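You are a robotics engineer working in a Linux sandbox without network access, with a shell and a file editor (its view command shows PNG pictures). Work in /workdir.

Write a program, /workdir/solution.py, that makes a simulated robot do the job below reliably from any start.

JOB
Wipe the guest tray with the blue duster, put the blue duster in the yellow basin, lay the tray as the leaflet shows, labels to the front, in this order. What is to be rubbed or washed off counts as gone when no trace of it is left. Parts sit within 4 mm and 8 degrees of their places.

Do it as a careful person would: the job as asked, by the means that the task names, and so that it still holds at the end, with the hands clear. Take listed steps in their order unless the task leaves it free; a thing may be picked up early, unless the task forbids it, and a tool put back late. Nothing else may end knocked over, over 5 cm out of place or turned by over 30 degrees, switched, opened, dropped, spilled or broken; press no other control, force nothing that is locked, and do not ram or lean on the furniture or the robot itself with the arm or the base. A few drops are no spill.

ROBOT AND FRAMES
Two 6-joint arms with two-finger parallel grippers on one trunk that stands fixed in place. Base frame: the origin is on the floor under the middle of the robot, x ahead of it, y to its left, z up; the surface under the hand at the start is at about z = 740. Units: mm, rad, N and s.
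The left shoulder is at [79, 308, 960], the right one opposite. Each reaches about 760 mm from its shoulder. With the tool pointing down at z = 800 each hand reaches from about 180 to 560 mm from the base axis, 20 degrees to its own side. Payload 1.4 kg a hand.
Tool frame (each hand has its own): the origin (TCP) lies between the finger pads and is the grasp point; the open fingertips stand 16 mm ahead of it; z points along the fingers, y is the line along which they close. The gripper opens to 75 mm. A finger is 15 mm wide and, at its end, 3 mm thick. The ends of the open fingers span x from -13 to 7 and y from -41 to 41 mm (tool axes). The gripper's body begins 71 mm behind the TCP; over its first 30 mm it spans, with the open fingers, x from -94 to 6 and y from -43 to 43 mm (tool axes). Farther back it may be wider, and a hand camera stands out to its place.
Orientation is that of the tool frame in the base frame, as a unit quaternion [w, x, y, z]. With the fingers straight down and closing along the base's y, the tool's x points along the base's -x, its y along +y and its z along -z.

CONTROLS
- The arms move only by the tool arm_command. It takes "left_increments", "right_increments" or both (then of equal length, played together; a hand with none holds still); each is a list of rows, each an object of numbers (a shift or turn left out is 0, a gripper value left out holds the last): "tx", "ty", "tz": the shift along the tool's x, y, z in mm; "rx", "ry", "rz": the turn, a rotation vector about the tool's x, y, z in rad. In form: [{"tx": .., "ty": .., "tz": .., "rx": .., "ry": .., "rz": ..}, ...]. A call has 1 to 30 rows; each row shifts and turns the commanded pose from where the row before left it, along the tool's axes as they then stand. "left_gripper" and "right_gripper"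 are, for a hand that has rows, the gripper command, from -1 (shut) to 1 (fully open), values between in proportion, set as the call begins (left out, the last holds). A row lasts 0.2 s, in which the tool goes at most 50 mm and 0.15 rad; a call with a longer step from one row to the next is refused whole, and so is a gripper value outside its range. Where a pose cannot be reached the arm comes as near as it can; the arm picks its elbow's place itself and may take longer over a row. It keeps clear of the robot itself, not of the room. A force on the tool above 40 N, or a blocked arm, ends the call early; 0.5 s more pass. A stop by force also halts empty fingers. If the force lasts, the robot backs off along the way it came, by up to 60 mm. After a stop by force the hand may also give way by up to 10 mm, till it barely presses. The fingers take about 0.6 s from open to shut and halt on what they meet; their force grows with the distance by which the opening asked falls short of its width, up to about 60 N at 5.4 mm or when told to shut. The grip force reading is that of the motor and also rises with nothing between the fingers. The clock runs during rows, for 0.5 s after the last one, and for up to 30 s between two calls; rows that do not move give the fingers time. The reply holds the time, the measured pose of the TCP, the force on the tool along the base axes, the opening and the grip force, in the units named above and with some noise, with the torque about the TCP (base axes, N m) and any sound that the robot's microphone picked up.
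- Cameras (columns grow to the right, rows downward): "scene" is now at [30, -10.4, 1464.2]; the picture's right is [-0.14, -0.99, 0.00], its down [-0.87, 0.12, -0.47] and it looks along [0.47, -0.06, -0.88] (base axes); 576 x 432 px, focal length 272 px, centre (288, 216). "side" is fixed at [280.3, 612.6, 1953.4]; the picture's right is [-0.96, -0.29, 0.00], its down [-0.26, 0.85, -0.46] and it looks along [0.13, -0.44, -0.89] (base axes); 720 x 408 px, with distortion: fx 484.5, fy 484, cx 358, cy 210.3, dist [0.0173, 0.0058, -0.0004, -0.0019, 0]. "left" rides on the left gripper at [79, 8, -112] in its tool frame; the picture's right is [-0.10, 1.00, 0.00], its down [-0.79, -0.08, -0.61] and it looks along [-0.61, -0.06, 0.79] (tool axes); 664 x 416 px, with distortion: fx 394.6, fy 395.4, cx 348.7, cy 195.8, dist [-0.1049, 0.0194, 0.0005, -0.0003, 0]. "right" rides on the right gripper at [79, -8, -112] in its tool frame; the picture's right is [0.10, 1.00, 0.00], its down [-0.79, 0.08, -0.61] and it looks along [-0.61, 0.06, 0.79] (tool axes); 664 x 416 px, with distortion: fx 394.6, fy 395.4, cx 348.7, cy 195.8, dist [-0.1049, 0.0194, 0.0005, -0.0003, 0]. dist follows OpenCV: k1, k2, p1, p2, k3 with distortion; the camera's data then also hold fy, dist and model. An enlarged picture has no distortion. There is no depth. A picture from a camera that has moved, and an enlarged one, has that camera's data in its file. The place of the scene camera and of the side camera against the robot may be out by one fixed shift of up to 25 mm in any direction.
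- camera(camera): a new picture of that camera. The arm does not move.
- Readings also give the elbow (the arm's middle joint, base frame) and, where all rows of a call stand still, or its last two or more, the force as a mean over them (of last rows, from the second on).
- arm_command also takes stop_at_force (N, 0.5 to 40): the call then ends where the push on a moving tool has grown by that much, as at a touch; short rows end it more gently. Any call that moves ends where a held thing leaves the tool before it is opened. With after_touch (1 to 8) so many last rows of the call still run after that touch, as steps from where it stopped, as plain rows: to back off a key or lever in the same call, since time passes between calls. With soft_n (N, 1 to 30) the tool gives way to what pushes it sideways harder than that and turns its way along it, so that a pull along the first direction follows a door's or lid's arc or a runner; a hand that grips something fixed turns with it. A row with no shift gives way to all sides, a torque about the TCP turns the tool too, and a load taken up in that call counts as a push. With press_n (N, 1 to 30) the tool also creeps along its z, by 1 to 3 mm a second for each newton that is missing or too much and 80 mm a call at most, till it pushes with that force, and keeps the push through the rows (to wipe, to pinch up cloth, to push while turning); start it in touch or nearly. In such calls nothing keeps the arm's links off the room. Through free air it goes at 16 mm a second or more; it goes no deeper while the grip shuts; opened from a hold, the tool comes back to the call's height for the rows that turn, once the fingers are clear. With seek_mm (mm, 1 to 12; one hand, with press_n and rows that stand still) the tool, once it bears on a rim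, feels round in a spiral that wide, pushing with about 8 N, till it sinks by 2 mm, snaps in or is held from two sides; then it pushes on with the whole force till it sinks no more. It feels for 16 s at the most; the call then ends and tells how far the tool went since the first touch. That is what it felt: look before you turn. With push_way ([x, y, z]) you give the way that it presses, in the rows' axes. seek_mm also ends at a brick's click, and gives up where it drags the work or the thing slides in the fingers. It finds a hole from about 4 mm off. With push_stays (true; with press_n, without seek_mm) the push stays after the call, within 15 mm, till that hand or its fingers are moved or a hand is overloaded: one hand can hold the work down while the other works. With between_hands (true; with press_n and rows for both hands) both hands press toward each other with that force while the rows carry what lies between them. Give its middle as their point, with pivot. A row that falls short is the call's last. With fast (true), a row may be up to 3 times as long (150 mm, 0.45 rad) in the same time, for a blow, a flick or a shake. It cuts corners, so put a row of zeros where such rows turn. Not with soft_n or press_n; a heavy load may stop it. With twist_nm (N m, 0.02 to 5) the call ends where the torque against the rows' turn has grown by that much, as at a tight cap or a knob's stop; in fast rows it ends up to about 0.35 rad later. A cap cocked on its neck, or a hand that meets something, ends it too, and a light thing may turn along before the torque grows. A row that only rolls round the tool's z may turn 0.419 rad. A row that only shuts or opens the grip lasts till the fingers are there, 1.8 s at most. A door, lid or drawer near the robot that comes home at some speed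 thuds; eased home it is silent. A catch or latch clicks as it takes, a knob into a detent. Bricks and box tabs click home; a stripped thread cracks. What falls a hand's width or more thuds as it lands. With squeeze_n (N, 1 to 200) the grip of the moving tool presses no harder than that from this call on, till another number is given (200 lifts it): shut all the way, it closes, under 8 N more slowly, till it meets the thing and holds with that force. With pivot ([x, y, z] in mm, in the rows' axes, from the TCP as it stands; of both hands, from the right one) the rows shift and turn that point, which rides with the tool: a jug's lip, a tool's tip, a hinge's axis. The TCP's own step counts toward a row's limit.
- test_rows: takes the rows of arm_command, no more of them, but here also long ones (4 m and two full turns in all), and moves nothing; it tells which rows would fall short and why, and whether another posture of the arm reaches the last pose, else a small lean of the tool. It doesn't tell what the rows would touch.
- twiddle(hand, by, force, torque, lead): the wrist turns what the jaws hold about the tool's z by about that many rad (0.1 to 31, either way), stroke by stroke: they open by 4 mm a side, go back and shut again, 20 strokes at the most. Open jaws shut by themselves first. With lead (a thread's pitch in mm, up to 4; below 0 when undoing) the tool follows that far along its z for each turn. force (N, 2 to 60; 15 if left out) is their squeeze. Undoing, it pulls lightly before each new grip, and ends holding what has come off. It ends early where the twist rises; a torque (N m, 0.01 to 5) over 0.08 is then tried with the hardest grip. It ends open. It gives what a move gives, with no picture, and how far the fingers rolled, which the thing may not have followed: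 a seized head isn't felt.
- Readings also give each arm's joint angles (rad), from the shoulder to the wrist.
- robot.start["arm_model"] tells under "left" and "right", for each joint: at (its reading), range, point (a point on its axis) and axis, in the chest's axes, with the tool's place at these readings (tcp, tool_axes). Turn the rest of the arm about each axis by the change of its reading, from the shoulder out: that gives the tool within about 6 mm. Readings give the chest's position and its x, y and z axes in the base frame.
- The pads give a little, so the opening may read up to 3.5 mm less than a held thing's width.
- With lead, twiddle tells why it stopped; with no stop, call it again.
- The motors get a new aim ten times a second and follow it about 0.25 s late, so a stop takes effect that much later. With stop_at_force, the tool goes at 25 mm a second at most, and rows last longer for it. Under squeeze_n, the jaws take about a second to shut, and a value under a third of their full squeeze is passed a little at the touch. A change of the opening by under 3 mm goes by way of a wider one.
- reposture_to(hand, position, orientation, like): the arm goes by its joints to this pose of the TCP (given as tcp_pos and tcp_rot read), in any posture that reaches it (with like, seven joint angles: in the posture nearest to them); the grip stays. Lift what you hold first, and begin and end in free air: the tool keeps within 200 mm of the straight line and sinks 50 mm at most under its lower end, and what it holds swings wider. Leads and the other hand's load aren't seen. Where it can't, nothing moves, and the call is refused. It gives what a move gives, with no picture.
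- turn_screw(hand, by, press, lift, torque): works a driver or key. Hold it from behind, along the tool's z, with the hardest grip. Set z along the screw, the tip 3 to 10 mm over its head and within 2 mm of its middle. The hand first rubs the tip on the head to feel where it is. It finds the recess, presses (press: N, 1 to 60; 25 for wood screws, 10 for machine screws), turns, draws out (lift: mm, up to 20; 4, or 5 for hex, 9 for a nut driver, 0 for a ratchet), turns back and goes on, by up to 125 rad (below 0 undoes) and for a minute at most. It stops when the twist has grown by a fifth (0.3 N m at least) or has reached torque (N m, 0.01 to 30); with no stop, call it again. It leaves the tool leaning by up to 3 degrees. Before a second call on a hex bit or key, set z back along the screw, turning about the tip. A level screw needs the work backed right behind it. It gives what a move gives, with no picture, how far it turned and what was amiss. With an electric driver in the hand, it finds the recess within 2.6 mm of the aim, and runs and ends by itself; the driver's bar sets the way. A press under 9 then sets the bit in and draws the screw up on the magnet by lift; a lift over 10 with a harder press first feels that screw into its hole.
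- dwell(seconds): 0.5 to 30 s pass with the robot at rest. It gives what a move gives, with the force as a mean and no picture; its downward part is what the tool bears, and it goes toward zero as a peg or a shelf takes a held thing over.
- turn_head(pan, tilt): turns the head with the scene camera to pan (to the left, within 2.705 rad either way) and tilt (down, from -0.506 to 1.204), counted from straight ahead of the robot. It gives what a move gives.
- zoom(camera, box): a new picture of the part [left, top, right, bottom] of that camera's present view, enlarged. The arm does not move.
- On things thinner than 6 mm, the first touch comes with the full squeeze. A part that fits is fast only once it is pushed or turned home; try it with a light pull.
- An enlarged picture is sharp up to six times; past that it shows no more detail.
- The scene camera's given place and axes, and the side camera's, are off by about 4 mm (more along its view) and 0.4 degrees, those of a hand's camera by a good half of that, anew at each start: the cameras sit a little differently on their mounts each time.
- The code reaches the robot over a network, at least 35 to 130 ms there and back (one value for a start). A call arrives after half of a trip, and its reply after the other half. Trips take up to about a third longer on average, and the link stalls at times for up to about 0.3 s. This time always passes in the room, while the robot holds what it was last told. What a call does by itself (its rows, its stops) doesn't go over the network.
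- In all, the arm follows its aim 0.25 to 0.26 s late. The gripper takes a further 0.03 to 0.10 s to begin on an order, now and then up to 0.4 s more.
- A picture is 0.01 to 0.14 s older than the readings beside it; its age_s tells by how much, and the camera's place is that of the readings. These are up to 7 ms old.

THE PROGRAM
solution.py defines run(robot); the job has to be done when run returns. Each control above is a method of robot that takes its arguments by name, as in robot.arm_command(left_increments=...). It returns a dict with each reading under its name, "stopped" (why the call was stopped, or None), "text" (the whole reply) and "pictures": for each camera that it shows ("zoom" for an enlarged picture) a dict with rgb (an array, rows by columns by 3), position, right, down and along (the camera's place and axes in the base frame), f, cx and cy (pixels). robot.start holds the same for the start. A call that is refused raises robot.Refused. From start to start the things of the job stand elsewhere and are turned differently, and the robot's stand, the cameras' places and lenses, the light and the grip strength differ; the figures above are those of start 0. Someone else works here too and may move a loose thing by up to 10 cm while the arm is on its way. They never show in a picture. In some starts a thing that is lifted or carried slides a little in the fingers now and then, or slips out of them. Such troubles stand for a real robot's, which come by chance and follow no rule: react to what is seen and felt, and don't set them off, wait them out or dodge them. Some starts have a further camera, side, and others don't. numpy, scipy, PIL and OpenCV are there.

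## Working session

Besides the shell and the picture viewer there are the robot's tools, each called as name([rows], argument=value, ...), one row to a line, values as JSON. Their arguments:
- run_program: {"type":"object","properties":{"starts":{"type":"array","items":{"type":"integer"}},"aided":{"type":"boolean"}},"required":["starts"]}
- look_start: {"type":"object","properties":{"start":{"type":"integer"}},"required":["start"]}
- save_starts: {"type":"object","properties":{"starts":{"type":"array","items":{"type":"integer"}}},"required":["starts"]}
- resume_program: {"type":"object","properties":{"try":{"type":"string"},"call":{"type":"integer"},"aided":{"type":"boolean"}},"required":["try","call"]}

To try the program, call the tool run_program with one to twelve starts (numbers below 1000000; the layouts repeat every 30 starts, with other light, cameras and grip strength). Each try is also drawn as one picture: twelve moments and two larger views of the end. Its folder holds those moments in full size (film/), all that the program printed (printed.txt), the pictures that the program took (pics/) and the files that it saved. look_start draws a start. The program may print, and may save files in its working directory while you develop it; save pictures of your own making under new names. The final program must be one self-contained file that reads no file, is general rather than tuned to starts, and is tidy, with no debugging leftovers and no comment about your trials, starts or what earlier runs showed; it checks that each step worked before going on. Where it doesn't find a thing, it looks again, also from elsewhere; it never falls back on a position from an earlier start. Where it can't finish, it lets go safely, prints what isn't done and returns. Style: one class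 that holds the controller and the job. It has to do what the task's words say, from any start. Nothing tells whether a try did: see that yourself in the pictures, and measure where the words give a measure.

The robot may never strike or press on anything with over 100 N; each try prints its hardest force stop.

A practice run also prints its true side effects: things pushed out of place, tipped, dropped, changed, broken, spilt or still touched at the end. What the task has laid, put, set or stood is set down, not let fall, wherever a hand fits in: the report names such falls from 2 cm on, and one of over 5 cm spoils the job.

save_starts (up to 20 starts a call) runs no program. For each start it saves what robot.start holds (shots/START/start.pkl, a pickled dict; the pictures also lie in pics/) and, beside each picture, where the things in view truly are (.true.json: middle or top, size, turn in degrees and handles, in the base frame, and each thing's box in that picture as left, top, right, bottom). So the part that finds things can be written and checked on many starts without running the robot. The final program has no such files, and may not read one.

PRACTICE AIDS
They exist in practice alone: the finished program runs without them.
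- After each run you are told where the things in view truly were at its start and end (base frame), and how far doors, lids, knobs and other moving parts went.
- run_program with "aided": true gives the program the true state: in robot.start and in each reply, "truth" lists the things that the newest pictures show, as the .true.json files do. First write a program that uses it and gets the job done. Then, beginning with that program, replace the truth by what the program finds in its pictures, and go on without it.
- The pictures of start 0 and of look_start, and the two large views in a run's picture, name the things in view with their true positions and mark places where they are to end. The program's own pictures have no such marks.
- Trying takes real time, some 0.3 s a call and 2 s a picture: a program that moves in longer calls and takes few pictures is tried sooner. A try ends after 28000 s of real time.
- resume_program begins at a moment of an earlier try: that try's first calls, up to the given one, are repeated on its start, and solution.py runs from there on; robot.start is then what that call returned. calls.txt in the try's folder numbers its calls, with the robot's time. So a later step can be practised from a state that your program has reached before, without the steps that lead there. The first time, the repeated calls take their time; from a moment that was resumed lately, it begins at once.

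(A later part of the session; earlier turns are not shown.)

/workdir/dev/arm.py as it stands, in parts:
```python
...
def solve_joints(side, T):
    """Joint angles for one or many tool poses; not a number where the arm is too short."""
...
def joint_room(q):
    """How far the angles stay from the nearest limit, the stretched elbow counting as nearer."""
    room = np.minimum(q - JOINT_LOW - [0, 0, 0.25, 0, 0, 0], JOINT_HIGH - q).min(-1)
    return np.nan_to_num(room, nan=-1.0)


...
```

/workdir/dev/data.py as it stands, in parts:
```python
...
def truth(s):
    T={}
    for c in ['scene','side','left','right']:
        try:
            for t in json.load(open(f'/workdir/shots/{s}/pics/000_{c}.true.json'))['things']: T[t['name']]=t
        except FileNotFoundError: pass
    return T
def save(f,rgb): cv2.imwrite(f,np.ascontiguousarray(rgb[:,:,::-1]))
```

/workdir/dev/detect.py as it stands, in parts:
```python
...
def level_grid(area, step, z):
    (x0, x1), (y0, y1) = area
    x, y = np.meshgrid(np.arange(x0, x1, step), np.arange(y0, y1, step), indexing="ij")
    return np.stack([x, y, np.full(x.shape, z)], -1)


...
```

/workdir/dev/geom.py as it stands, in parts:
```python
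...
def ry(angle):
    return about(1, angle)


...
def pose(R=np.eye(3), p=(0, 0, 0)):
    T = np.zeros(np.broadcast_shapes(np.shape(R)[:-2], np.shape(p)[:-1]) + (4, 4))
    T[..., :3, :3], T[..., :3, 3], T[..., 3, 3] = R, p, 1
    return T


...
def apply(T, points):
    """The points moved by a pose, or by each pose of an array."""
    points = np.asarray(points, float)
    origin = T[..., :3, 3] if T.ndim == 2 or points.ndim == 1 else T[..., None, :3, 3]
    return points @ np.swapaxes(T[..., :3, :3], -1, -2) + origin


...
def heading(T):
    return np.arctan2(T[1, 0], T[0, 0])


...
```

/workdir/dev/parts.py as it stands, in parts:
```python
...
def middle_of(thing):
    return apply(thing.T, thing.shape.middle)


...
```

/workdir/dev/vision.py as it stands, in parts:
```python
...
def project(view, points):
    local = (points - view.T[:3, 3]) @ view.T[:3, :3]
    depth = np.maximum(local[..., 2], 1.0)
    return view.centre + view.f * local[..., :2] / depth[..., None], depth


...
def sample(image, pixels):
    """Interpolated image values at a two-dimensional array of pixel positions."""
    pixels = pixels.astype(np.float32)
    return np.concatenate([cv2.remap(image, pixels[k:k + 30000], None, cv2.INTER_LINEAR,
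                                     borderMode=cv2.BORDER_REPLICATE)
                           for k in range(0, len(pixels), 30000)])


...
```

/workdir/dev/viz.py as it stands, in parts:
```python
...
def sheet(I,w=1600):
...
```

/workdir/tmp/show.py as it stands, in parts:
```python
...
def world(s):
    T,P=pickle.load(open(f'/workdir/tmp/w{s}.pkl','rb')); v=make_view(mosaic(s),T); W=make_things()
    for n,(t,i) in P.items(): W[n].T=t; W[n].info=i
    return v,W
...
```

```bash
cd /workdir; cat dev/arm.py dev/track.py dev/plan.py dev/ctl.py dev/load.py dev/data.py dev/viz.py tmp/show.py tmp/e6.py py tmp/both.sh
```

```text
# ---------------------------------------------------------------- the arms
# Joints, from the shoulder out: swing, lift, elbow, wrist pitch, wrist roll, spin.

SIDES = {"left": 1.0, "right": -1.0}
JOINT_AXES = (2, 1, 1, 1, 0, 2)
LINKS = np.array([[20, 0, 0], [0, 0, 264], [-60, 0, 245], [0, 0, 74], [0, 0, 0], [44, 0, 166.3]])
JOINT_LOW = np.array([-2.55, -1.53, 0.26, -1.536, -1.53, -2.059])
JOINT_HIGH = np.array([2.55, 2.05, 3.05, 1.536, 1.53, 2.059])
FRICTION = np.array([4.5, 15.5, 6.5, 7.5, 9.3, 6.3]) / 1000
SAG = np.array([0.0, -1.3, -2.6, 0.0, 0.0, 0.0]) / 1000
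SCATTER = np.array([1.8, 3.5, 4.5, 3.5, 2.2, 2.6]) / 1000
BACKLASH = np.array([3.0, 0.0, 0.0, 0.0, 2.0, 1.0]) / 1000
FULL_OPENING = 75.0


def chain(side, q):
    """Points on the joints' axes, the axes and the tool's pose, for one or many sets of angles."""
    R, p = np.eye(3), np.array([60, 300 * side, 960]) + np.zeros(q.shape[:-1] + (3,))
    points, axes = [], []
    for k, (axis, link) in enumerate(zip(JOINT_AXES, LINKS)):
        R = R @ about(axis, q[..., k])
        points.append(p)
        axes.append(R[..., axis])
        p = p + R @ link
    return np.stack(points, -2), np.stack(axes, -2), pose(R, p)


def tool_pose(side, q):
    return chain(side, q)[2]


def joint_rates(side, q, point):
    """How a point that rides on the tool shifts and turns with each joint."""
    points, axes, _ = chain(side, q)
    return np.c_[np.cross(axes, point - points), axes].T


def solve_joints(side, T):
    """Joint angles for one or many tool poses; not a number where the arm is too short."""
    wrist = T[..., :3, 3] - T[..., :3, :3] @ LINKS[5] - [60, 300 * side, 960]
    swing = np.arctan2(wrist[..., 1], wrist[..., 0])
    M = rz(-swing) @ T[..., :3, :3]
    pitch = np.arctan2(M[..., 0, 2], M[..., 2, 2]) % (2 * np.pi)
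    out = np.hypot(wrist[..., 0], wrist[..., 1]) - LINKS[0, 0] - LINKS[3, 2] * np.sin(pitch)
    up = wrist[..., 2] - LINKS[3, 2] * np.cos(pitch)
    upper, fore = np.linalg.norm(LINKS[1:3], axis=1)
    cosine = (out ** 2 + up ** 2 - upper ** 2 - fore ** 2) / (2 * upper * fore)
    bend = np.arccos(np.where(np.abs(cosine) < 1, cosine, np.nan))
    lift = np.arctan2(out, up) - np.arctan2(fore * np.sin(bend), upper + fore * cosine)
    elbow = bend + np.arctan2(-LINKS[2, 0], LINKS[2, 2])
    return np.stack([swing, lift, elbow, pitch - lift - elbow, -np.arcsin(M[..., 1, 2].clip(-1, 1)),
                     np.arctan2(M[..., 1, 0], M[..., 1, 1])], -1)


def joint_room(q):
    """How far the angles stay from the nearest limit, the stretched elbow counting as nearer."""
    room = np.minimum(q - JOINT_LOW - [0, 0, 0.25, 0, 0, 0], JOINT_HIGH - q).min(-1)
    return np.nan_to_num(room, nan=-1.0)


def read_joints(reply, name):
    """The joint angles of a reply, refined by the tool's place, which is given more finely."""
    side, raw = SIDES[name], reply[name + "_joint angles"]
    q = np.array([-side * raw[0], raw[1], raw[3], raw[4], side * (np.pi / 2 - raw[5]), -side * raw[6]])
    place = tool_pose(side, q)[:3, 3]
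    rates = joint_rates(side, q, place)[:3]
    return q + rates.T @ np.linalg.solve(rates @ rates.T + 300 ** 2 * np.eye(3),
                                         reply[name + "_tcp_pos"] - place)


def row_between(A, B):
    step = inv(A) @ B
    return np.r_[step[:3, 3], rotvec(step[:3, :3])]


def joint_line(start, end, count):
    return start + (end - start) * np.linspace(0, 1, count + 1)[1:, None]


def tool_line(A, B, step):
    """Poses that lead straight from A to B, about a step apart."""
    move = between(A, B)
    count = int(max(np.linalg.norm(move[:3]) / step, np.linalg.norm(move[3:]) / 0.12)) + 1
    return np.array([twist(move * k / count, A[:3, 3]) @ A for k in range(1, count + 1)])


def finger_section(z):
    """Back edge and thickness of a finger at this height along the tool."""
    levels = (-70, -50, -40, -30, -15, 0, 16)
    return (np.interp(z, levels, (-97, -86, -62, -50, -35, -22, -6)),
            np.interp(z, levels, (28, 28, 25, 18, 10, 6, 3)))


def hand_spheres():
    """Spheres that fill the hand: x, y, z, radius, and which way each moves as the fingers open."""
    rows = []
    for z in (14.5, 9, 3, -4, -12, -21, -31, -42, -56):
        back, thickness = finger_section(z)
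        radius = thickness / 2
        count = int((7 - back - thickness) / max(thickness, 6)) + 2
        for x in np.linspace(back + radius, 7 - radius, count):
            rows += [[x, side * radius, z, radius, side] for side in (-1, 1)]
    rows += [[x, y, -84, 15, 0] for x in np.linspace(-84, -6, 5) for y in (-30, -10, 10, 30)]
    rows += [[-44, 0, z, radius, 0] for z, radius in ((-115, 36), (-145, 38), (-172, 45))]
    rows += [[x, 0, -113, 11, 0] for x in (10, 30, 50)] + [[80, y, -114, 17, 0] for y in (-8, 8)]
    return np.array(rows)


HAND_SPHERES = hand_spheres()


def hand_points(opening):
    """Middles of the hand's spheres in the tool frame, for one or many openings."""
    sideways = np.asarray(opening, float)[..., None] / 2 * HAND_SPHERES[:, 4]
    return HAND_SPHERES[:, :3] + sideways[..., None] * [0, 1, 0]


def arm_spheres(side, q, tool, opening):
    """Middles and radii of spheres that fill the hand, the wrist and the forearm."""
    points = chain(side, q)[0]
    shares = np.array([[0.0], [0.25], [0.5], [0.75]])
    fore = points[..., 3:4, :] + shares * (points[..., 2:3, :] - points[..., 3:4, :])
    return (np.concatenate([apply(tool, hand_points(opening)), points[..., 4:5, :], fore], -2),
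            np.r_[HAND_SPHERES[:, 3], [45] * 5])


def hand_shape(opening):
    """The hand as something that hides things from a camera."""
    def section(z, side):
        back, thickness = finger_section(z)
        return [[x, side * (opening / 2 + y), z] for x in (7, back) for y in (0, thickness)]

    fingers = [convex(section(low, side) + section(high, side))
               for side in (-1, 1) for low, high in ((16, -15), (-15, -40), (-40, -70))]
    return Record(halo=3.0, screens=fingers + [box((-97, 8), (-45, 45), (-100, -68)),
                                               box((-84, -4), (-40, 40), (-215, -100))])


def arm_shape(side, q):
    """The links of an arm and its camera as something that hides things from the head."""
    points, _, T = chain(side, q)
    cube = box((-1, 1), (-1, 1), (-1, 1)).points
    links = [(points[1], points[2], 42), (points[2], points[3], 45), (points[3], points[4], 42),
             (apply(T, [0, 0, -113]), apply(T, [80, 0, -113]), 22)]
    return Record(halo=12.0, screens=[convex(np.r_[a + r * cube, b + r * cube]) for a, b, r in links])


# ---------------------------------------------------------------- where a hand truly is
# An arm's errors are learnt from its camera by a Kalman filter. They are: lasting offsets of the
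# joints, offsets that fade as the arm moves on, the camera's seat, and the robot's stand.

LASTING, FADING, SEAT, STAND_ERROR = (slice(k, k + 6) for k in (0, 6, 12, 18))
FADING_SPREAD = np.array([2.0, 3.0, 3.0, 3.0, 3.0, 3.0]) / 1000
FIRST_DOUBT = spread(0.012, *[0.028] * 5, *FADING_SPREAD, *[2.2] * 3, *[0.005] * 3,
                     6, 6, 2, 0.004, 0.004, 0.008)
TABLE_MIDDLE = np.array([400.0, 0.0, TABLE])


def make_arm(name, start):
    side, q = SIDES[name], read_joints(start, name)
    read = tool_pose(side, q)
    return Record(name=name, side=side, q=q, command=read, in_step=False, sag=SAG.copy(),
                  play=np.zeros(6), errors=np.zeros(24), doubt=FIRST_DOUBT.copy(),
                  mount=inv(read) @ given_pose(start["pictures"][name]),
                  opening=FULL_OPENING, gap=FULL_OPENING, held=None, grip=None, parked=False)


def note_joints(arm, q):
    keep = np.ones(24)
    keep[FADING] = np.exp(-np.linalg.norm(q - arm.q) / 1.5)
    arm.errors = arm.errors * keep
    arm.doubt = arm.doubt * np.outer(keep, keep) + FIRST_DOUBT * (1 - keep ** 2)
    arm.play = np.clip(arm.play - (q - arm.q), -BACKLASH, BACKLASH)
    arm.q = q


def joint_offsets(arm):
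    return arm.errors[LASTING] + arm.errors[FADING] + arm.play


def true_tool(arm, q=None):
    """Where the tool truly is at these readings, or at the present ones."""
    q = arm.q if q is None else q
    return twist(arm.errors[STAND_ERROR], TABLE_MIDDLE) @ tool_pose(arm.side, q + joint_offsets(arm))


def readings_for(arm, T):
    """The joint readings at which the tool truly has this pose, or each of these."""
    return solve_joints(arm.side, inv(twist(arm.errors[STAND_ERROR], TABLE_MIDDLE)) @ T) - joint_offsets(arm)


def camera_seat(arm):
    return twist(arm.errors[SEAT], arm.mount[:3, 3]) @ arm.mount


def carry_over(lever):
    """Turns a shift and turn about one point into those about a point that lies a lever away."""
    return np.block([[np.eye(3), np.cross(np.eye(3), lever).T], [np.zeros((3, 3)), np.eye(3)]])


def camera_rates(arm, pivot):
    """How the camera shifts and turns, about the pivot, with each of the arm's errors."""
    tool = true_tool(arm)
    joints = joint_rates(arm.side, arm.q + joint_offsets(arm), pivot)
    seat = carry_over(pivot - apply(tool, arm.mount[:3, 3])) @ np.kron(np.eye(2), tool[:3, :3])
    return np.hstack([joints, joints, seat, carry_over(pivot - TABLE_MIDDLE)])


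def learn(arm, rates, prior, step, information):
    """Takes in a measurement that has moved its prior by a step and adds this information."""
    gain = arm.doubt @ rates.T @ np.linalg.inv(prior)
    arm.errors = arm.errors + gain @ step
    arm.doubt = arm.doubt - gain @ (prior - np.linalg.inv(np.linalg.inv(prior) + information)) @ gain.T


def locate_camera(arm, view, landmarks, screens):
    """Fits the hand's picture to the things around, learns from it, and tells how well they agree."""
    view.T = true_tool(arm) @ camera_seat(arm)
    pivot = view.T[:3, 3] + 220 * view.T[:3, 2]
    rates = camera_rates(arm, pivot)
    prior = rates @ arm.doubt @ rates.T + spread(0.4, 0.4, 0.4, 0.002, 0.002, 0.002)
    result = fit(view, landmarks, screens, pivot, 2 * prior)
    if result.support > 0.42 and result.count > 60:
        learn(arm, rates, prior, -result.step, result.information)
        view.T = true_tool(arm) @ camera_seat(arm)
    return result


# ---------------------------------------------------------------- planning

PAD = np.array([-3.0, 0.0, 8.0])
LENS_AXIS = np.array([-0.61, 0.0, 0.79])
PARKED = np.array([2.35, 0.3, 1.6, 1.24, 0.0, 0.0])
TUCKED = np.array([0.0, 0.0, 1.75, 1.39, 0.0, 0.0])
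CLEAR_HEIGHT = TABLE + 130
REGRASP_COST = 3.0


def clearance(points, radii, obstacles):
    """The least gap between each set of spheres and the obstacles, up to 40 mm."""
    gaps = np.full(points.shape[:-1], 40.0)
    radii = np.broadcast_to(radii, gaps.shape)
    for thing in obstacles:
        offset = points - middle_of(thing)
        near = np.einsum("...i,...i", offset, offset) < (thing.shape.radius + radii + 40) ** 2
        for body in thing.shape.solids if near.any() else ():
            gaps[near] = np.minimum(gaps[near], distance(points[near], body, thing.T) - radii[near])
    return gaps.min(-1)


def grasps(thing):
    """Ways to take a thing: poses of the tool, poses of the thing in the shut hand, widths, costs."""
    tools, widths, costs = [], [], []
    for pinch_at in thing.shape.pinches:
        ways = np.arange(24) / 12 if pinch_at.axis is None else np.array([0.5, 1.5]) - pinch_at.axis / 2
        R = (rz(np.pi * ways)[:, None] @ ry(np.radians(np.arange(0, 360, 7.5)))).reshape(-1, 3, 3)
        poses = thing.T @ pose(R, pinch_at.point - R @ PAD)
        poses = poses[(poses[:, 2, 2] < -0.42) & (np.abs(poses[:, 2, 1]) < 0.12)]
        tools.append(poses)
        widths += [pinch_at.width] * len(poses)
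        costs += [pinch_at.cost] * len(poses)
    tools, widths, costs = np.vstack(tools), np.array(widths), np.array(costs)
    level = unit(np.cross(tools[:, :3, 1], UP))
    options = []
    for skew in np.radians([0, -10, 10, -20, 20, -30, 30]):
        R = Rotation.from_rotvec(level * skew).as_matrix() @ tools[:, :3, :3]
        skewed = pose(R, apply(tools, PAD) - R @ PAD)
        tips = apply(skewed, hand_points(widths + 8)[:, HAND_SPHERES[:, 2] > 0])[..., 2].min(1) - 1.5
        rise = np.maximum(lowest(thing.shape, thing.T) + 3.5 - tips, 0)
        options.append((shifted(skewed, rise[:, None] * UP), inv(shifted(tools, rise[:, None] * UP)) @ thing.T,
                        widths, np.where(rise < 9, costs + rise / 6 + 12 * abs(skew), np.inf)))
    return [np.concatenate(column) for column in zip(*options)]


def reach_costs(arm, tools, rise):
    """How awkward these poses are for the arm, which also has to get that far above them."""
    room = np.minimum(*(joint_room(readings_for(arm, shifted(tools, z * UP))) for z in (0, rise)))
    tilt = np.arccos(np.clip(-tools[:, 2, 2], -1, 1))
    costs = 1.5 * tilt ** 2 + 1.5 * np.clip(1 - room / 0.25, 0, 1) ** 2
    return np.where((room > 0.02) & (tilt < 1.15), costs, np.inf)


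def room_costs(arm, tools, widths, margins, obstacles, thing):
    """How tight it is for the open hand around a thing at these poses, and the openings that suit."""
    q, costs, openings = readings_for(arm, tools), [], []
    for margin, cost in margins:
        opening = np.minimum(widths + margin, FULL_OPENING)
        points, radii = arm_spheres(arm.side, q, tools, opening)
        gap = clearance(points, radii, obstacles)
        over_table = points[..., 2] - radii - TABLE
        blocked = (gap < 1.5) | (over_table.min(1) < 2) | (clearance(points, radii, thing) < 1)
        body = np.minimum(gap, over_table[:, radii > 8].min(1))
        costs.append(np.where(blocked, np.inf, cost + 2.5 * np.clip(1 - body / 14, 0, 1) ** 2))
        openings.append(opening)
    best = np.argmin(costs, 0), np.arange(len(tools))
    return np.array(costs)[best], np.array(openings)[best]


def rise_over(T, shape, obstacles):
    """How far a thing at T has to rise to be free of whatever it stands in."""
    probe_points = apply(T, shape.skin[:, :3])
    tops = [apply(other.T, other.shape.skin[:, :3])[:, 2].max() for other in obstacles
            if other.shape.floor and clearance(probe_points, 0.0, [other]) < 8]
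    return max([lowest(shape, T)] + tops) - lowest(shape, T)


def pick_options(arm, thing, obstacles):
    """The best grasps that this arm can take a thing with, as a record of arrays."""
    tools, grips, widths, costs = grasps(thing)
    costs = costs + reach_costs(arm, tools, rise_over(thing.T, thing.shape, obstacles) + 35)
    chosen = np.argsort(costs)[:min(np.isfinite(costs).sum(), 600)]
    tight, openings = room_costs(arm, tools[chosen], widths[chosen], ((24, 0), (14, 0.5), (8, 2)), obstacles, [thing])
    chosen, tight, openings = (v[np.isfinite(tight)] for v in (chosen, tight, openings))
    return Record(tools=tools[chosen], grips=grips[chosen], widths=widths[chosen], openings=openings,
                  costs=costs[chosen] + tight)


def best_place(arm, shape, picks, targets, obstacles, exact):
    """The cheapest of these grasps and target poses, or nothing. An exact place needs a good view."""
    pick, target = (k.ravel() for k in np.indices((len(picks.costs), len(targets))))
    tools = targets[target] @ inv(picks.grips)[pick]
    grazing = np.clip(0.55 + tools[:, 2, :3] @ LENS_AXIS, 0, 1)
    costs = picks.costs[pick] + (8 if exact else 1) * grazing
    costs = costs + reach_costs(arm, tools, rise_over(targets[0], shape, obstacles) + 35)
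    order = np.argsort(costs)[:np.isfinite(costs).sum()]
    best = None
    for batch in np.array_split(order, len(order) // 80 + 1)[:8]:
        if not len(batch) or best and best.cost < costs[batch[0]] + 0.3:
            break
        tight, openings = room_costs(arm, tools[batch], picks.widths[pick[batch]],
                                     ((20, 0), (12, 0.2), (6, 0.6)), obstacles, [])
        k = np.argmin(costs[batch] + tight)
        if costs[batch[k]] + tight[k] < (best.cost if best else np.inf):
            i = pick[batch[k]]
            best = Record(arm=arm, cost=costs[batch[k]] + tight[k], tool=picks.tools[i], grip=picks.grips[i],
                          width=picks.widths[i], opening=picks.openings[i], target=targets[target[batch[k]]],
                          release=openings[k], final=exact)
    return best


def cheapest(moves):
    return min((move for move in moves if move), key=lambda move: move.cost, default=None)


def free_spots(arms, shape, obstacles, region):
    """Places on the table or the tray, within the region, where a thing can be put down for a while."""
    places = level_grid(SEARCH_AREA, 15, TABLE).reshape(-1, 3)
    places = places[(places[:, :2] @ region[:, :2].T + region[:, 2] < -10).all(1)]
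    places[:, 2] = [support_level(place, obstacles) for place in places]
    extent = np.linalg.norm(shape.skin[:, :2], axis=1).max()
    spheres = places[:, None] + np.outer([extent + 1, 12, 60], UP)
    low = clearance(places[:, None] + 10 * UP + extent * rz(np.arange(16) * np.pi / 8)[:, :, 0] * [[[1]], [[0.5]]][0], 0.0, obstacles)
    return places, low


class GuestTray:
    """Controls the two arms and the cameras, and does the job with them."""

    def __init__(self, robot):
        self.robot = robot
        self.arms = [self.make_arm(name) for name in SIDES]

    def make_arm(self, name):
        start = self.robot.start
        q = read_joints(start, name)
        return Record(name=name, side=SIDES[name], q=q, aim=q.copy(), command=tool_pose(SIDES[name], q))
import os,sys,pickle
sys.path.insert(0,'/workdir/dev')
for _f in ('geom','shapes','parts','vision','detect','labels','arm','track','plan','viz'):
    if os.path.exists(f'/workdir/dev/{_f}.py'): exec(compile(open(f'/workdir/dev/{_f}.py').read(),f'/workdir/dev/{_f}.py','exec'))
from data import *
np.set_printoptions(precision=2,suppress=True,linewidth=200)
import glob,json,cv2,pickle,numpy as np
def loadpic(f):
    p=json.load(open(f[:-4]+'.json'))
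    for k in('position','right','down','along'): p[k]=np.array(p[k])
    p['rgb']=cv2.imread(f)[:,:,::-1].copy(); return p
def mosaic(s):
    d=sorted(glob.glob(f'/workdir/runs/*_start{s}/mosaic.png'))[-1]
    m=pickle.load(open(d[:-3]+'pkl','rb'))['mosaic']; m['rgb']=cv2.imread(d)[:,:,::-1].copy(); return m
def truth(s):
    T={}
    for c in ['scene','side','left','right']:
        try:
            for t in json.load(open(f'/workdir/shots/{s}/pics/000_{c}.true.json'))['things']: T[t['name']]=t
        except FileNotFoundError: pass
    return T
def save(f,rgb): cv2.imwrite(f,np.ascontiguousarray(rgb[:,:,::-1]))
def draw(view,things,screens=None,s=2,crop=None,gamma=0.7,col=(255,0,0)):
    im=(255*(view.rgb/255)**gamma).astype('u1'); e=visible_edges(view,things,things if screens is None else screens)
    x0=y0=0
    if crop:
        x0,y0=np.maximum(e.pixels.min(0)-crop,0).astype(int); x1,y1=(e.pixels.max(0)+crop).astype(int); im=im[y0:y1,x0:x1]
    im=cv2.resize(im,None,fx=s,fy=s,interpolation=cv2.INTER_CUBIC)
    for u in e.pixels:
        c=((u-[x0,y0]+0.5)*s-0.5)*16; cv2.circle(im,(int(c[0]),int(c[1])),16,col,-1,cv2.LINE_AA,4)
    return im
def sheet(I,w=1600):
    R=[];row=[]
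    for i in I:
        if row and sum(x.shape[1] for x in row)+i.shape[1]>w: R.append(row);row=[]
        row.append(i)
    R.append(row); O=[]
    W=max(sum(x.shape[1] for x in r) for r in R)
    for r in R:
        h=max(x.shape[0] for x in r); o=np.zeros((h,W,3),'u1'); x0=0
        for x in r: o[:x.shape[0],x0:x0+x.shape[1]]=x; x0+=x.shape[1]
        O.append(o)
    return np.vstack(O)
from load import *
def world(s):
    T,P=pickle.load(open(f'/workdir/tmp/w{s}.pkl','rb')); v=make_view(mosaic(s),T); W=make_things()
    for n,(t,i) in P.items(): W[n].T=t; W[n].info=i
    return v,W
if __name__=='__main__':
    s=int(sys.argv[1]); v,W=world(s)
    K=[o for o in W.values() if o.T is not None]
    im=draw(v,K,s=1,gamma=0.8)
    for o in K:
        u=project(v,middle_of(o))[0]; cv2.putText(im,o.name,(int(u[0])-30,int(u[1])),0,0.5,(0,0,255),1,cv2.LINE_AA)
    save('/workdir/tmp/a.png',im)
import pickle
def run(robot):
    r=robot.start
    Q={h:read_joints(r,h) for h in SIDES}; G={h:np.array([1.75*SIDES[h],-0.2,1.9,1.4,0,0]) for h in SIDES}
    inc={}
    for h in SIDES:
        P=tool_pose(SIDES[h],np.vstack([Q[h],joint_line(Q[h],G[h],28)]))
        inc[h+'_increments']=[dict(zip(('tx','ty','tz','rx','ry','rz'),map(float,row_between(a,b)))) for a,b in zip(P,P[1:])]
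    pan=r['head pan, tilt'][0]
    r=robot.arm_command(**inc); print(pan,r['stopped'])
    r=robot.turn_head(pan=0.1+0.4*pan,tilt=1.05); base=robot.camera(camera='scene')['pictures']['scene']
    T=[[robot.zoom(camera='scene',box=[144*i,108*j,144*i+144,108*j+108])['pictures']['zoom'] for i in range(4)] for j in range(3)]
    m=dict(T[0][0]); rgb=np.vstack([np.hstack([p['rgb'] for p in row]) for row in T]); del m['rgb']
    cv2.imwrite('mosaic.png',rgb[:,:,::-1]); pickle.dump(dict(mosaic=m,base=base,r={k:v for k,v in r.items() if k!='pictures'}),open('mosaic.pkl','wb'))
#!/bin/bash
cd /workdir/dev; PYTHONPATH=/workdir/dev:$PYTHONPATH OPENBLAS_NUM_THREADS=1 exec python3 "$@"
#!/bin/bash
# usage: both.sh script n...   (splits the starts over two processes)
S=$1; shift; A=(); B=(); i=0
for n in "$@"; do if (( i % 2 == 0 )); then A+=($n); else B+=($n); fi; i=$((i+1)); done
/workdir/py ../tmp/$S "${A[@]}" > /tmp/o0.txt 2>&1 &
/workdir/py ../tmp/$S "${B[@]}" > /tmp/o1.txt 2>&1; wait
cat /tmp/o0.txt /tmp/o1.txt | sort -n -s -k1,1
```

View /workdir/start0/pics/000_scene.png

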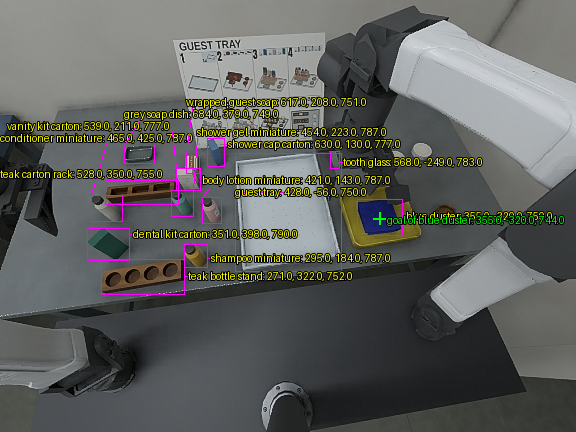

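```bash
cd /workdir; cat > tmp/t.py <<'E'
import sys; sys.path.insert(0,'/workdir/tmp')
from show import *
I=[]
for s in (0,1,3,4,7,9):
    v,W=world(s)
    u=project(v,middle_of(W['basin']))[0].astype(int)
    im=v.rgb[max(u[1]-130,0):u[1]+130,u[0]-150:u[0]+150]
    I.append(cv2.resize((255*(im/255)**0.6).astype('u1'),None,fx=1.7,fy=1.7,interpolation=cv2.INTER_CUBIC))
    T=truth(s); print(s,[ (k,t) for k,t in T.items() if 'duster' in k or 'basin' in k])
save('/workdir/tmp/a.png',sheet(I))
E
./py ../tmp/t.py; ls runs | tr '\n' ' '; ls runs/014_start29
```

```text
0 [('blue duster', {'name': 'blue duster', 'centre': [355.0, -320.0, 750.0], 'corners': [[403.0, -370.0, 745.0], [407.0, -272.0, 756.0], [302.0, -276.0, 751.0], [305.0, -368.0, 762.0]], 'top_z': 762.0, 'box': [101, 1, 229, 120]}), ('basin', {'name': 'basin', 'top': [355.0, -320.0, 744.0], 'size': [184.0, 164.0], 'yaw': -88.0})]
1 [('blue duster', {'name': 'blue duster', 'centre': [346.0, -211.0, 750.0], 'corners': [[397.0, -258.0, 745.0], [395.0, -160.0, 756.0], [291.0, -170.0, 751.0], [298.0, -261.0, 762.0]], 'top_z': 762.0, 'box': [503, 44, 660, 166]}), ('basin', {'name': 'basin', 'top': [346.0, -211.0, 744.0], 'size': [184.0, 164.0], 'yaw': -85.0})]
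3 [('blue duster', {'name': 'blue duster', 'centre': [365.0, -349.0, 750.0], 'corners': [[414.0, -398.0, 745.0], [417.0, -300.0, 756.0], [312.0, -305.0, 751.0], [315.0, -397.0, 762.0]], 'top_z': 762.0, 'box': [404, 108, 517, 196]}), ('basin', {'name': 'basin', 'top': [365.0, -349.0, 744.0], 'size': [184.0, 164.0], 'yaw': -88.0})]
4 [('blue duster', {'name': 'blue duster', 'centre': [345.0, -261.0, 750.0], 'corners': [[398.0, -215.0, 756.0], [293.0, -215.0, 751.0], [293.0, -307.0, 762.0], [391.0, -313.0, 745.0]], 'top_z': 762.0, 'box': [479, 91, 614, 195]}), ('basin', {'name': 'basin', 'top': [345.0, -262.0, 744.0], 'size': [184.0, 164.0], 'yaw': -90.0})]
7 [('blue duster', {'name': 'blue duster', 'centre': [362.0, -384.0, 750.0], 'corners': [[419.0, -342.0, 756.0], [314.0, -334.0, 751.0], [307.0, -426.0, 762.0], [405.0, -439.0, 745.0]], 'top_z': 762.0, 'box': [209, -21, 318, 102]}), ('basin', {'name': 'basin', 'top': [362.0, -384.0, 744.0], 'size': [184.0, 164.0], 'yaw': -94.0})]
9 [('blue duster', {'name': 'blue duster', 'centre': [297.0, -347.0, 750.0], 'corners': [[346.0, -396.0, 745.0], [348.0, -298.0, 756.0], [244.0, -303.0, 751.0], [247.0, -395.0, 762.0]], 'top_z': 762.0, 'box': [-11, -35, 115, 47]}), ('basin', {'name': 'basin', 'top': [297.0, -347.0, 744.0], 'size': [184.0, 164.0], 'yaw': -87.0})]
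002_start1 004_start4 005_start4 006_start4 007_start0 007_start1 007_start2 007_start3 007_start4 007_start5 008_start4 009_start1 009_start3 010_start1 010_start3 011_start22 011_start6 012_start0 012_start1 012_start10 012_start11 012_start2 012_start3 012_start4 012_start5 012_start6 012_start7 012_start8 012_start9 013_start12 013_start13 013_start14 013_start15 013_start16 013_start17 013_start18 013_start19 013_start20 014_start21 014_start22 014_start23 014_start24 014_start25 014_start26 014_start27 014_start28 014_start29 calls.txt
film
film.png
mosaic.pkl
mosaic.png
pics
printed.txt
solution.py
```

View /workdir/tmp/a.png

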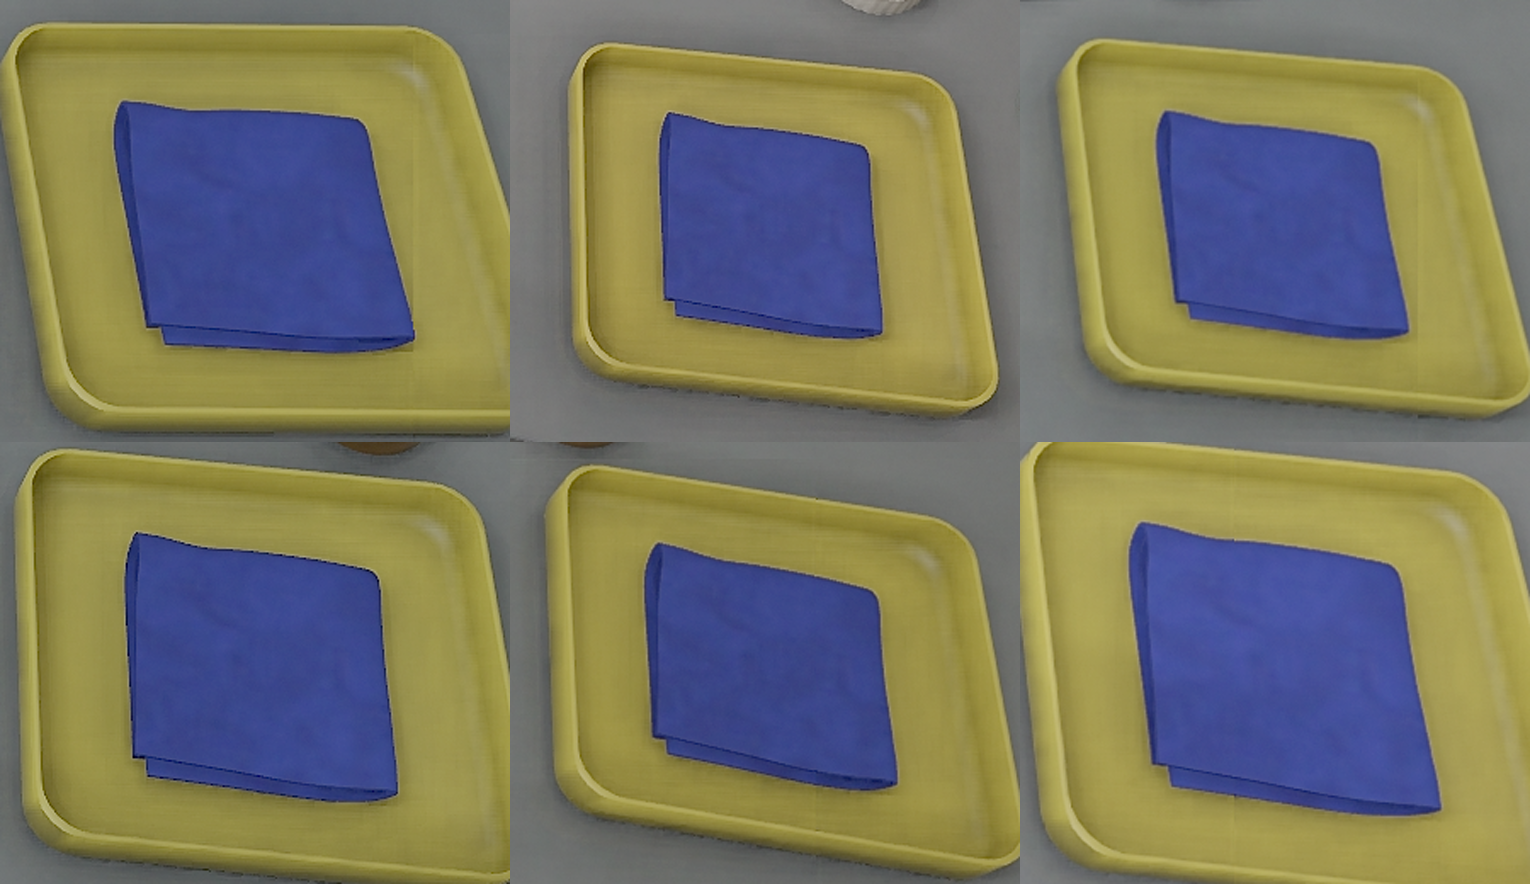

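```bash
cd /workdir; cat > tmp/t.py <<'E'
import sys; sys.path.insert(0,'/workdir/tmp')
from load import *
for s in range(30):
    T,P=pickle.load(open(f'/workdir/tmp/w{s}.pkl','rb'))
    t=P['tray'][0]; b=P['basin'][0]
    C=apply(t,[[x,y,0] for x in(-150,150) for y in(-100,100)])
    d=[np.linalg.norm(C[:,:2]-[60,300*k],axis=1) for k in(1,-1)]
    print(s,t[:2,3].round(),int(np.degrees(heading(t))),'basin',b[:2,3].round(),[int(np.linalg.norm(b[:2,3]-[60,300*k])) for k in(1,-1)],'L',int(d[0].min()),int(d[0].max()),'R',int(d[1].min()),int(d[1].max()))
# reach with tilt
for tilt in (0,.2,.4,.6,.8,1.0):
    r=np.arange(100,800,2.)
    R=ry(np.pi-tilt)
    Ts=pose(R,np.c_[60+r,300+0*r,0*r+760]); q=solve_joints(1,Ts); ok=joint_room(q)>0.02
    print(tilt,r[ok].min(),r[ok].max())
E
./py ../tmp/t.py
```

```text
0 [426. -56.] -179 basin [ 355. -321.] [687, 295] L 335 688 R 259 619
1 [382. 131.] -87 basin [ 344. -213.] [586, 297] L 216 531 R 359 717
2 [313.  70.] -88 basin [ 297. -247.] [596, 242] L 171 519 R 267 628
3 [420.  23.] -87 basin [ 370. -345.] [715, 313] L 285 629 R 315 657
4 [402.  64.] -92 basin [ 346. -257.] [626, 288] L 262 584 R 321 678
5 [426. -29.] 178 basin [ 397. -288.] [677, 337] L 313 670 R 275 635
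6 [ 334. -127.] -90 basin [ 314. -451.] [793, 296] L 327 687 R 173 495
7 [401. -55.] -90 basin [ 366. -388.] [752, 318] L 316 669 R 257 592
8 [375.  84.] -89 basin [ 343. -262.] [629, 285] L 223 553 R 318 676
9 [328.  -3.] -88 basin [ 300. -346.] [688, 243] L 226 584 R 224 577
10 [407.  47.] -89 basin [ 332. -248.] [612, 276] L 267 602 R 316 668
11 [330. -22.] -90 basin [ 298. -331.] [674, 239] L 242 599 R 212 565
12 [298.  36.] -86 basin [ 266. -282.] [617, 207] L 176 534 R 232 591
13 [428.  66.] -93 basin [ 360. -281.] [653, 300] L 287 602 R 341 697
14 [337.  63.] -91 basin [ 281. -319.] [656, 222] L 198 539 R 276 636
15 [418. -19.] -88 basin [ 411. -331.] [721, 352] L 307 656 R 290 627
16 [369.  81.] -89 basin [ 306. -225.] [579, 256] L 219 551 R 311 669
17 [390. 112.] -94 basin [ 359. -201.] [583, 314] L 243 542 R 347 708
18 [321.  -4.] -91 basin [ 309. -317.] [665, 249] L 224 579 R 216 574
19 [459.   4.] -89 basin [ 387. -347.] [724, 330] L 332 669 R 336 674
20 [352. -55.] -100 basin [ 326. -371.] [721, 275] L 291 634 R 202 560
21 [400. 151.] -89 basin [ 349. -207.] [583, 304] L 239 532 R 384 744
22 [335. 183.] -96 basin [ 286. -125.] [481, 285] L 195 452 R 379 733
23 [341. -15.] -96 basin [ 335. -324.] [681, 275] L 251 597 R 220 580
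24 [426. 115.] -84 basin [ 306. -224.] [579, 257] L 255 579 R 380 730
25 [414.  47.] -90 basin [ 346. -296.] [661, 286] L 274 606 R 321 673
26 [359.  59.] -89 basin [ 301. -284.] [631, 241] L 218 558 R 288 646
27 [301. -50.] -92 basin [ 237. -376.] [698, 192] L 245 605 R 170 526
28 [369. 157.] -89 basin [ 319. -188.] [552, 282] L 208 503 R 371 731
29 [310.  95.] -89 basin [ 237. -236.] [564, 188] L 159 498 R 287 647
0 100.0 484.0
0.2 106.0 532.0
0.4 156.0 582.0
0.6 208.0 628.0
0.8 254.0 672.0
1.0 292.0 708.0
```

```bash
cd /workdir; cat > tmp/t.py <<'E'
import sys; sys.path.insert(0,'/workdir/tmp')
from show import *
I=[]
for s in (0,1,3,4,7,9):
    v,W=world(s)
    t=W['tray'].T
    g=level_grid(((-135,135),(-185,185)),0.7,4)[:,:,[1,0,2]][::-1]
    px=project(v,apply(t,g.reshape(-1,3)).reshape(g.shape))[0]
    im=sample(v.rgb,px); m=np.median(im.reshape(-1,3),0)
    I.append(np.clip((im/m-0.6)*2*220,0,255).astype('u1'))
save('/workdir/tmp/a.png',sheet(I))
E
./py ../tmp/t.py
```

```text
(no output)
```

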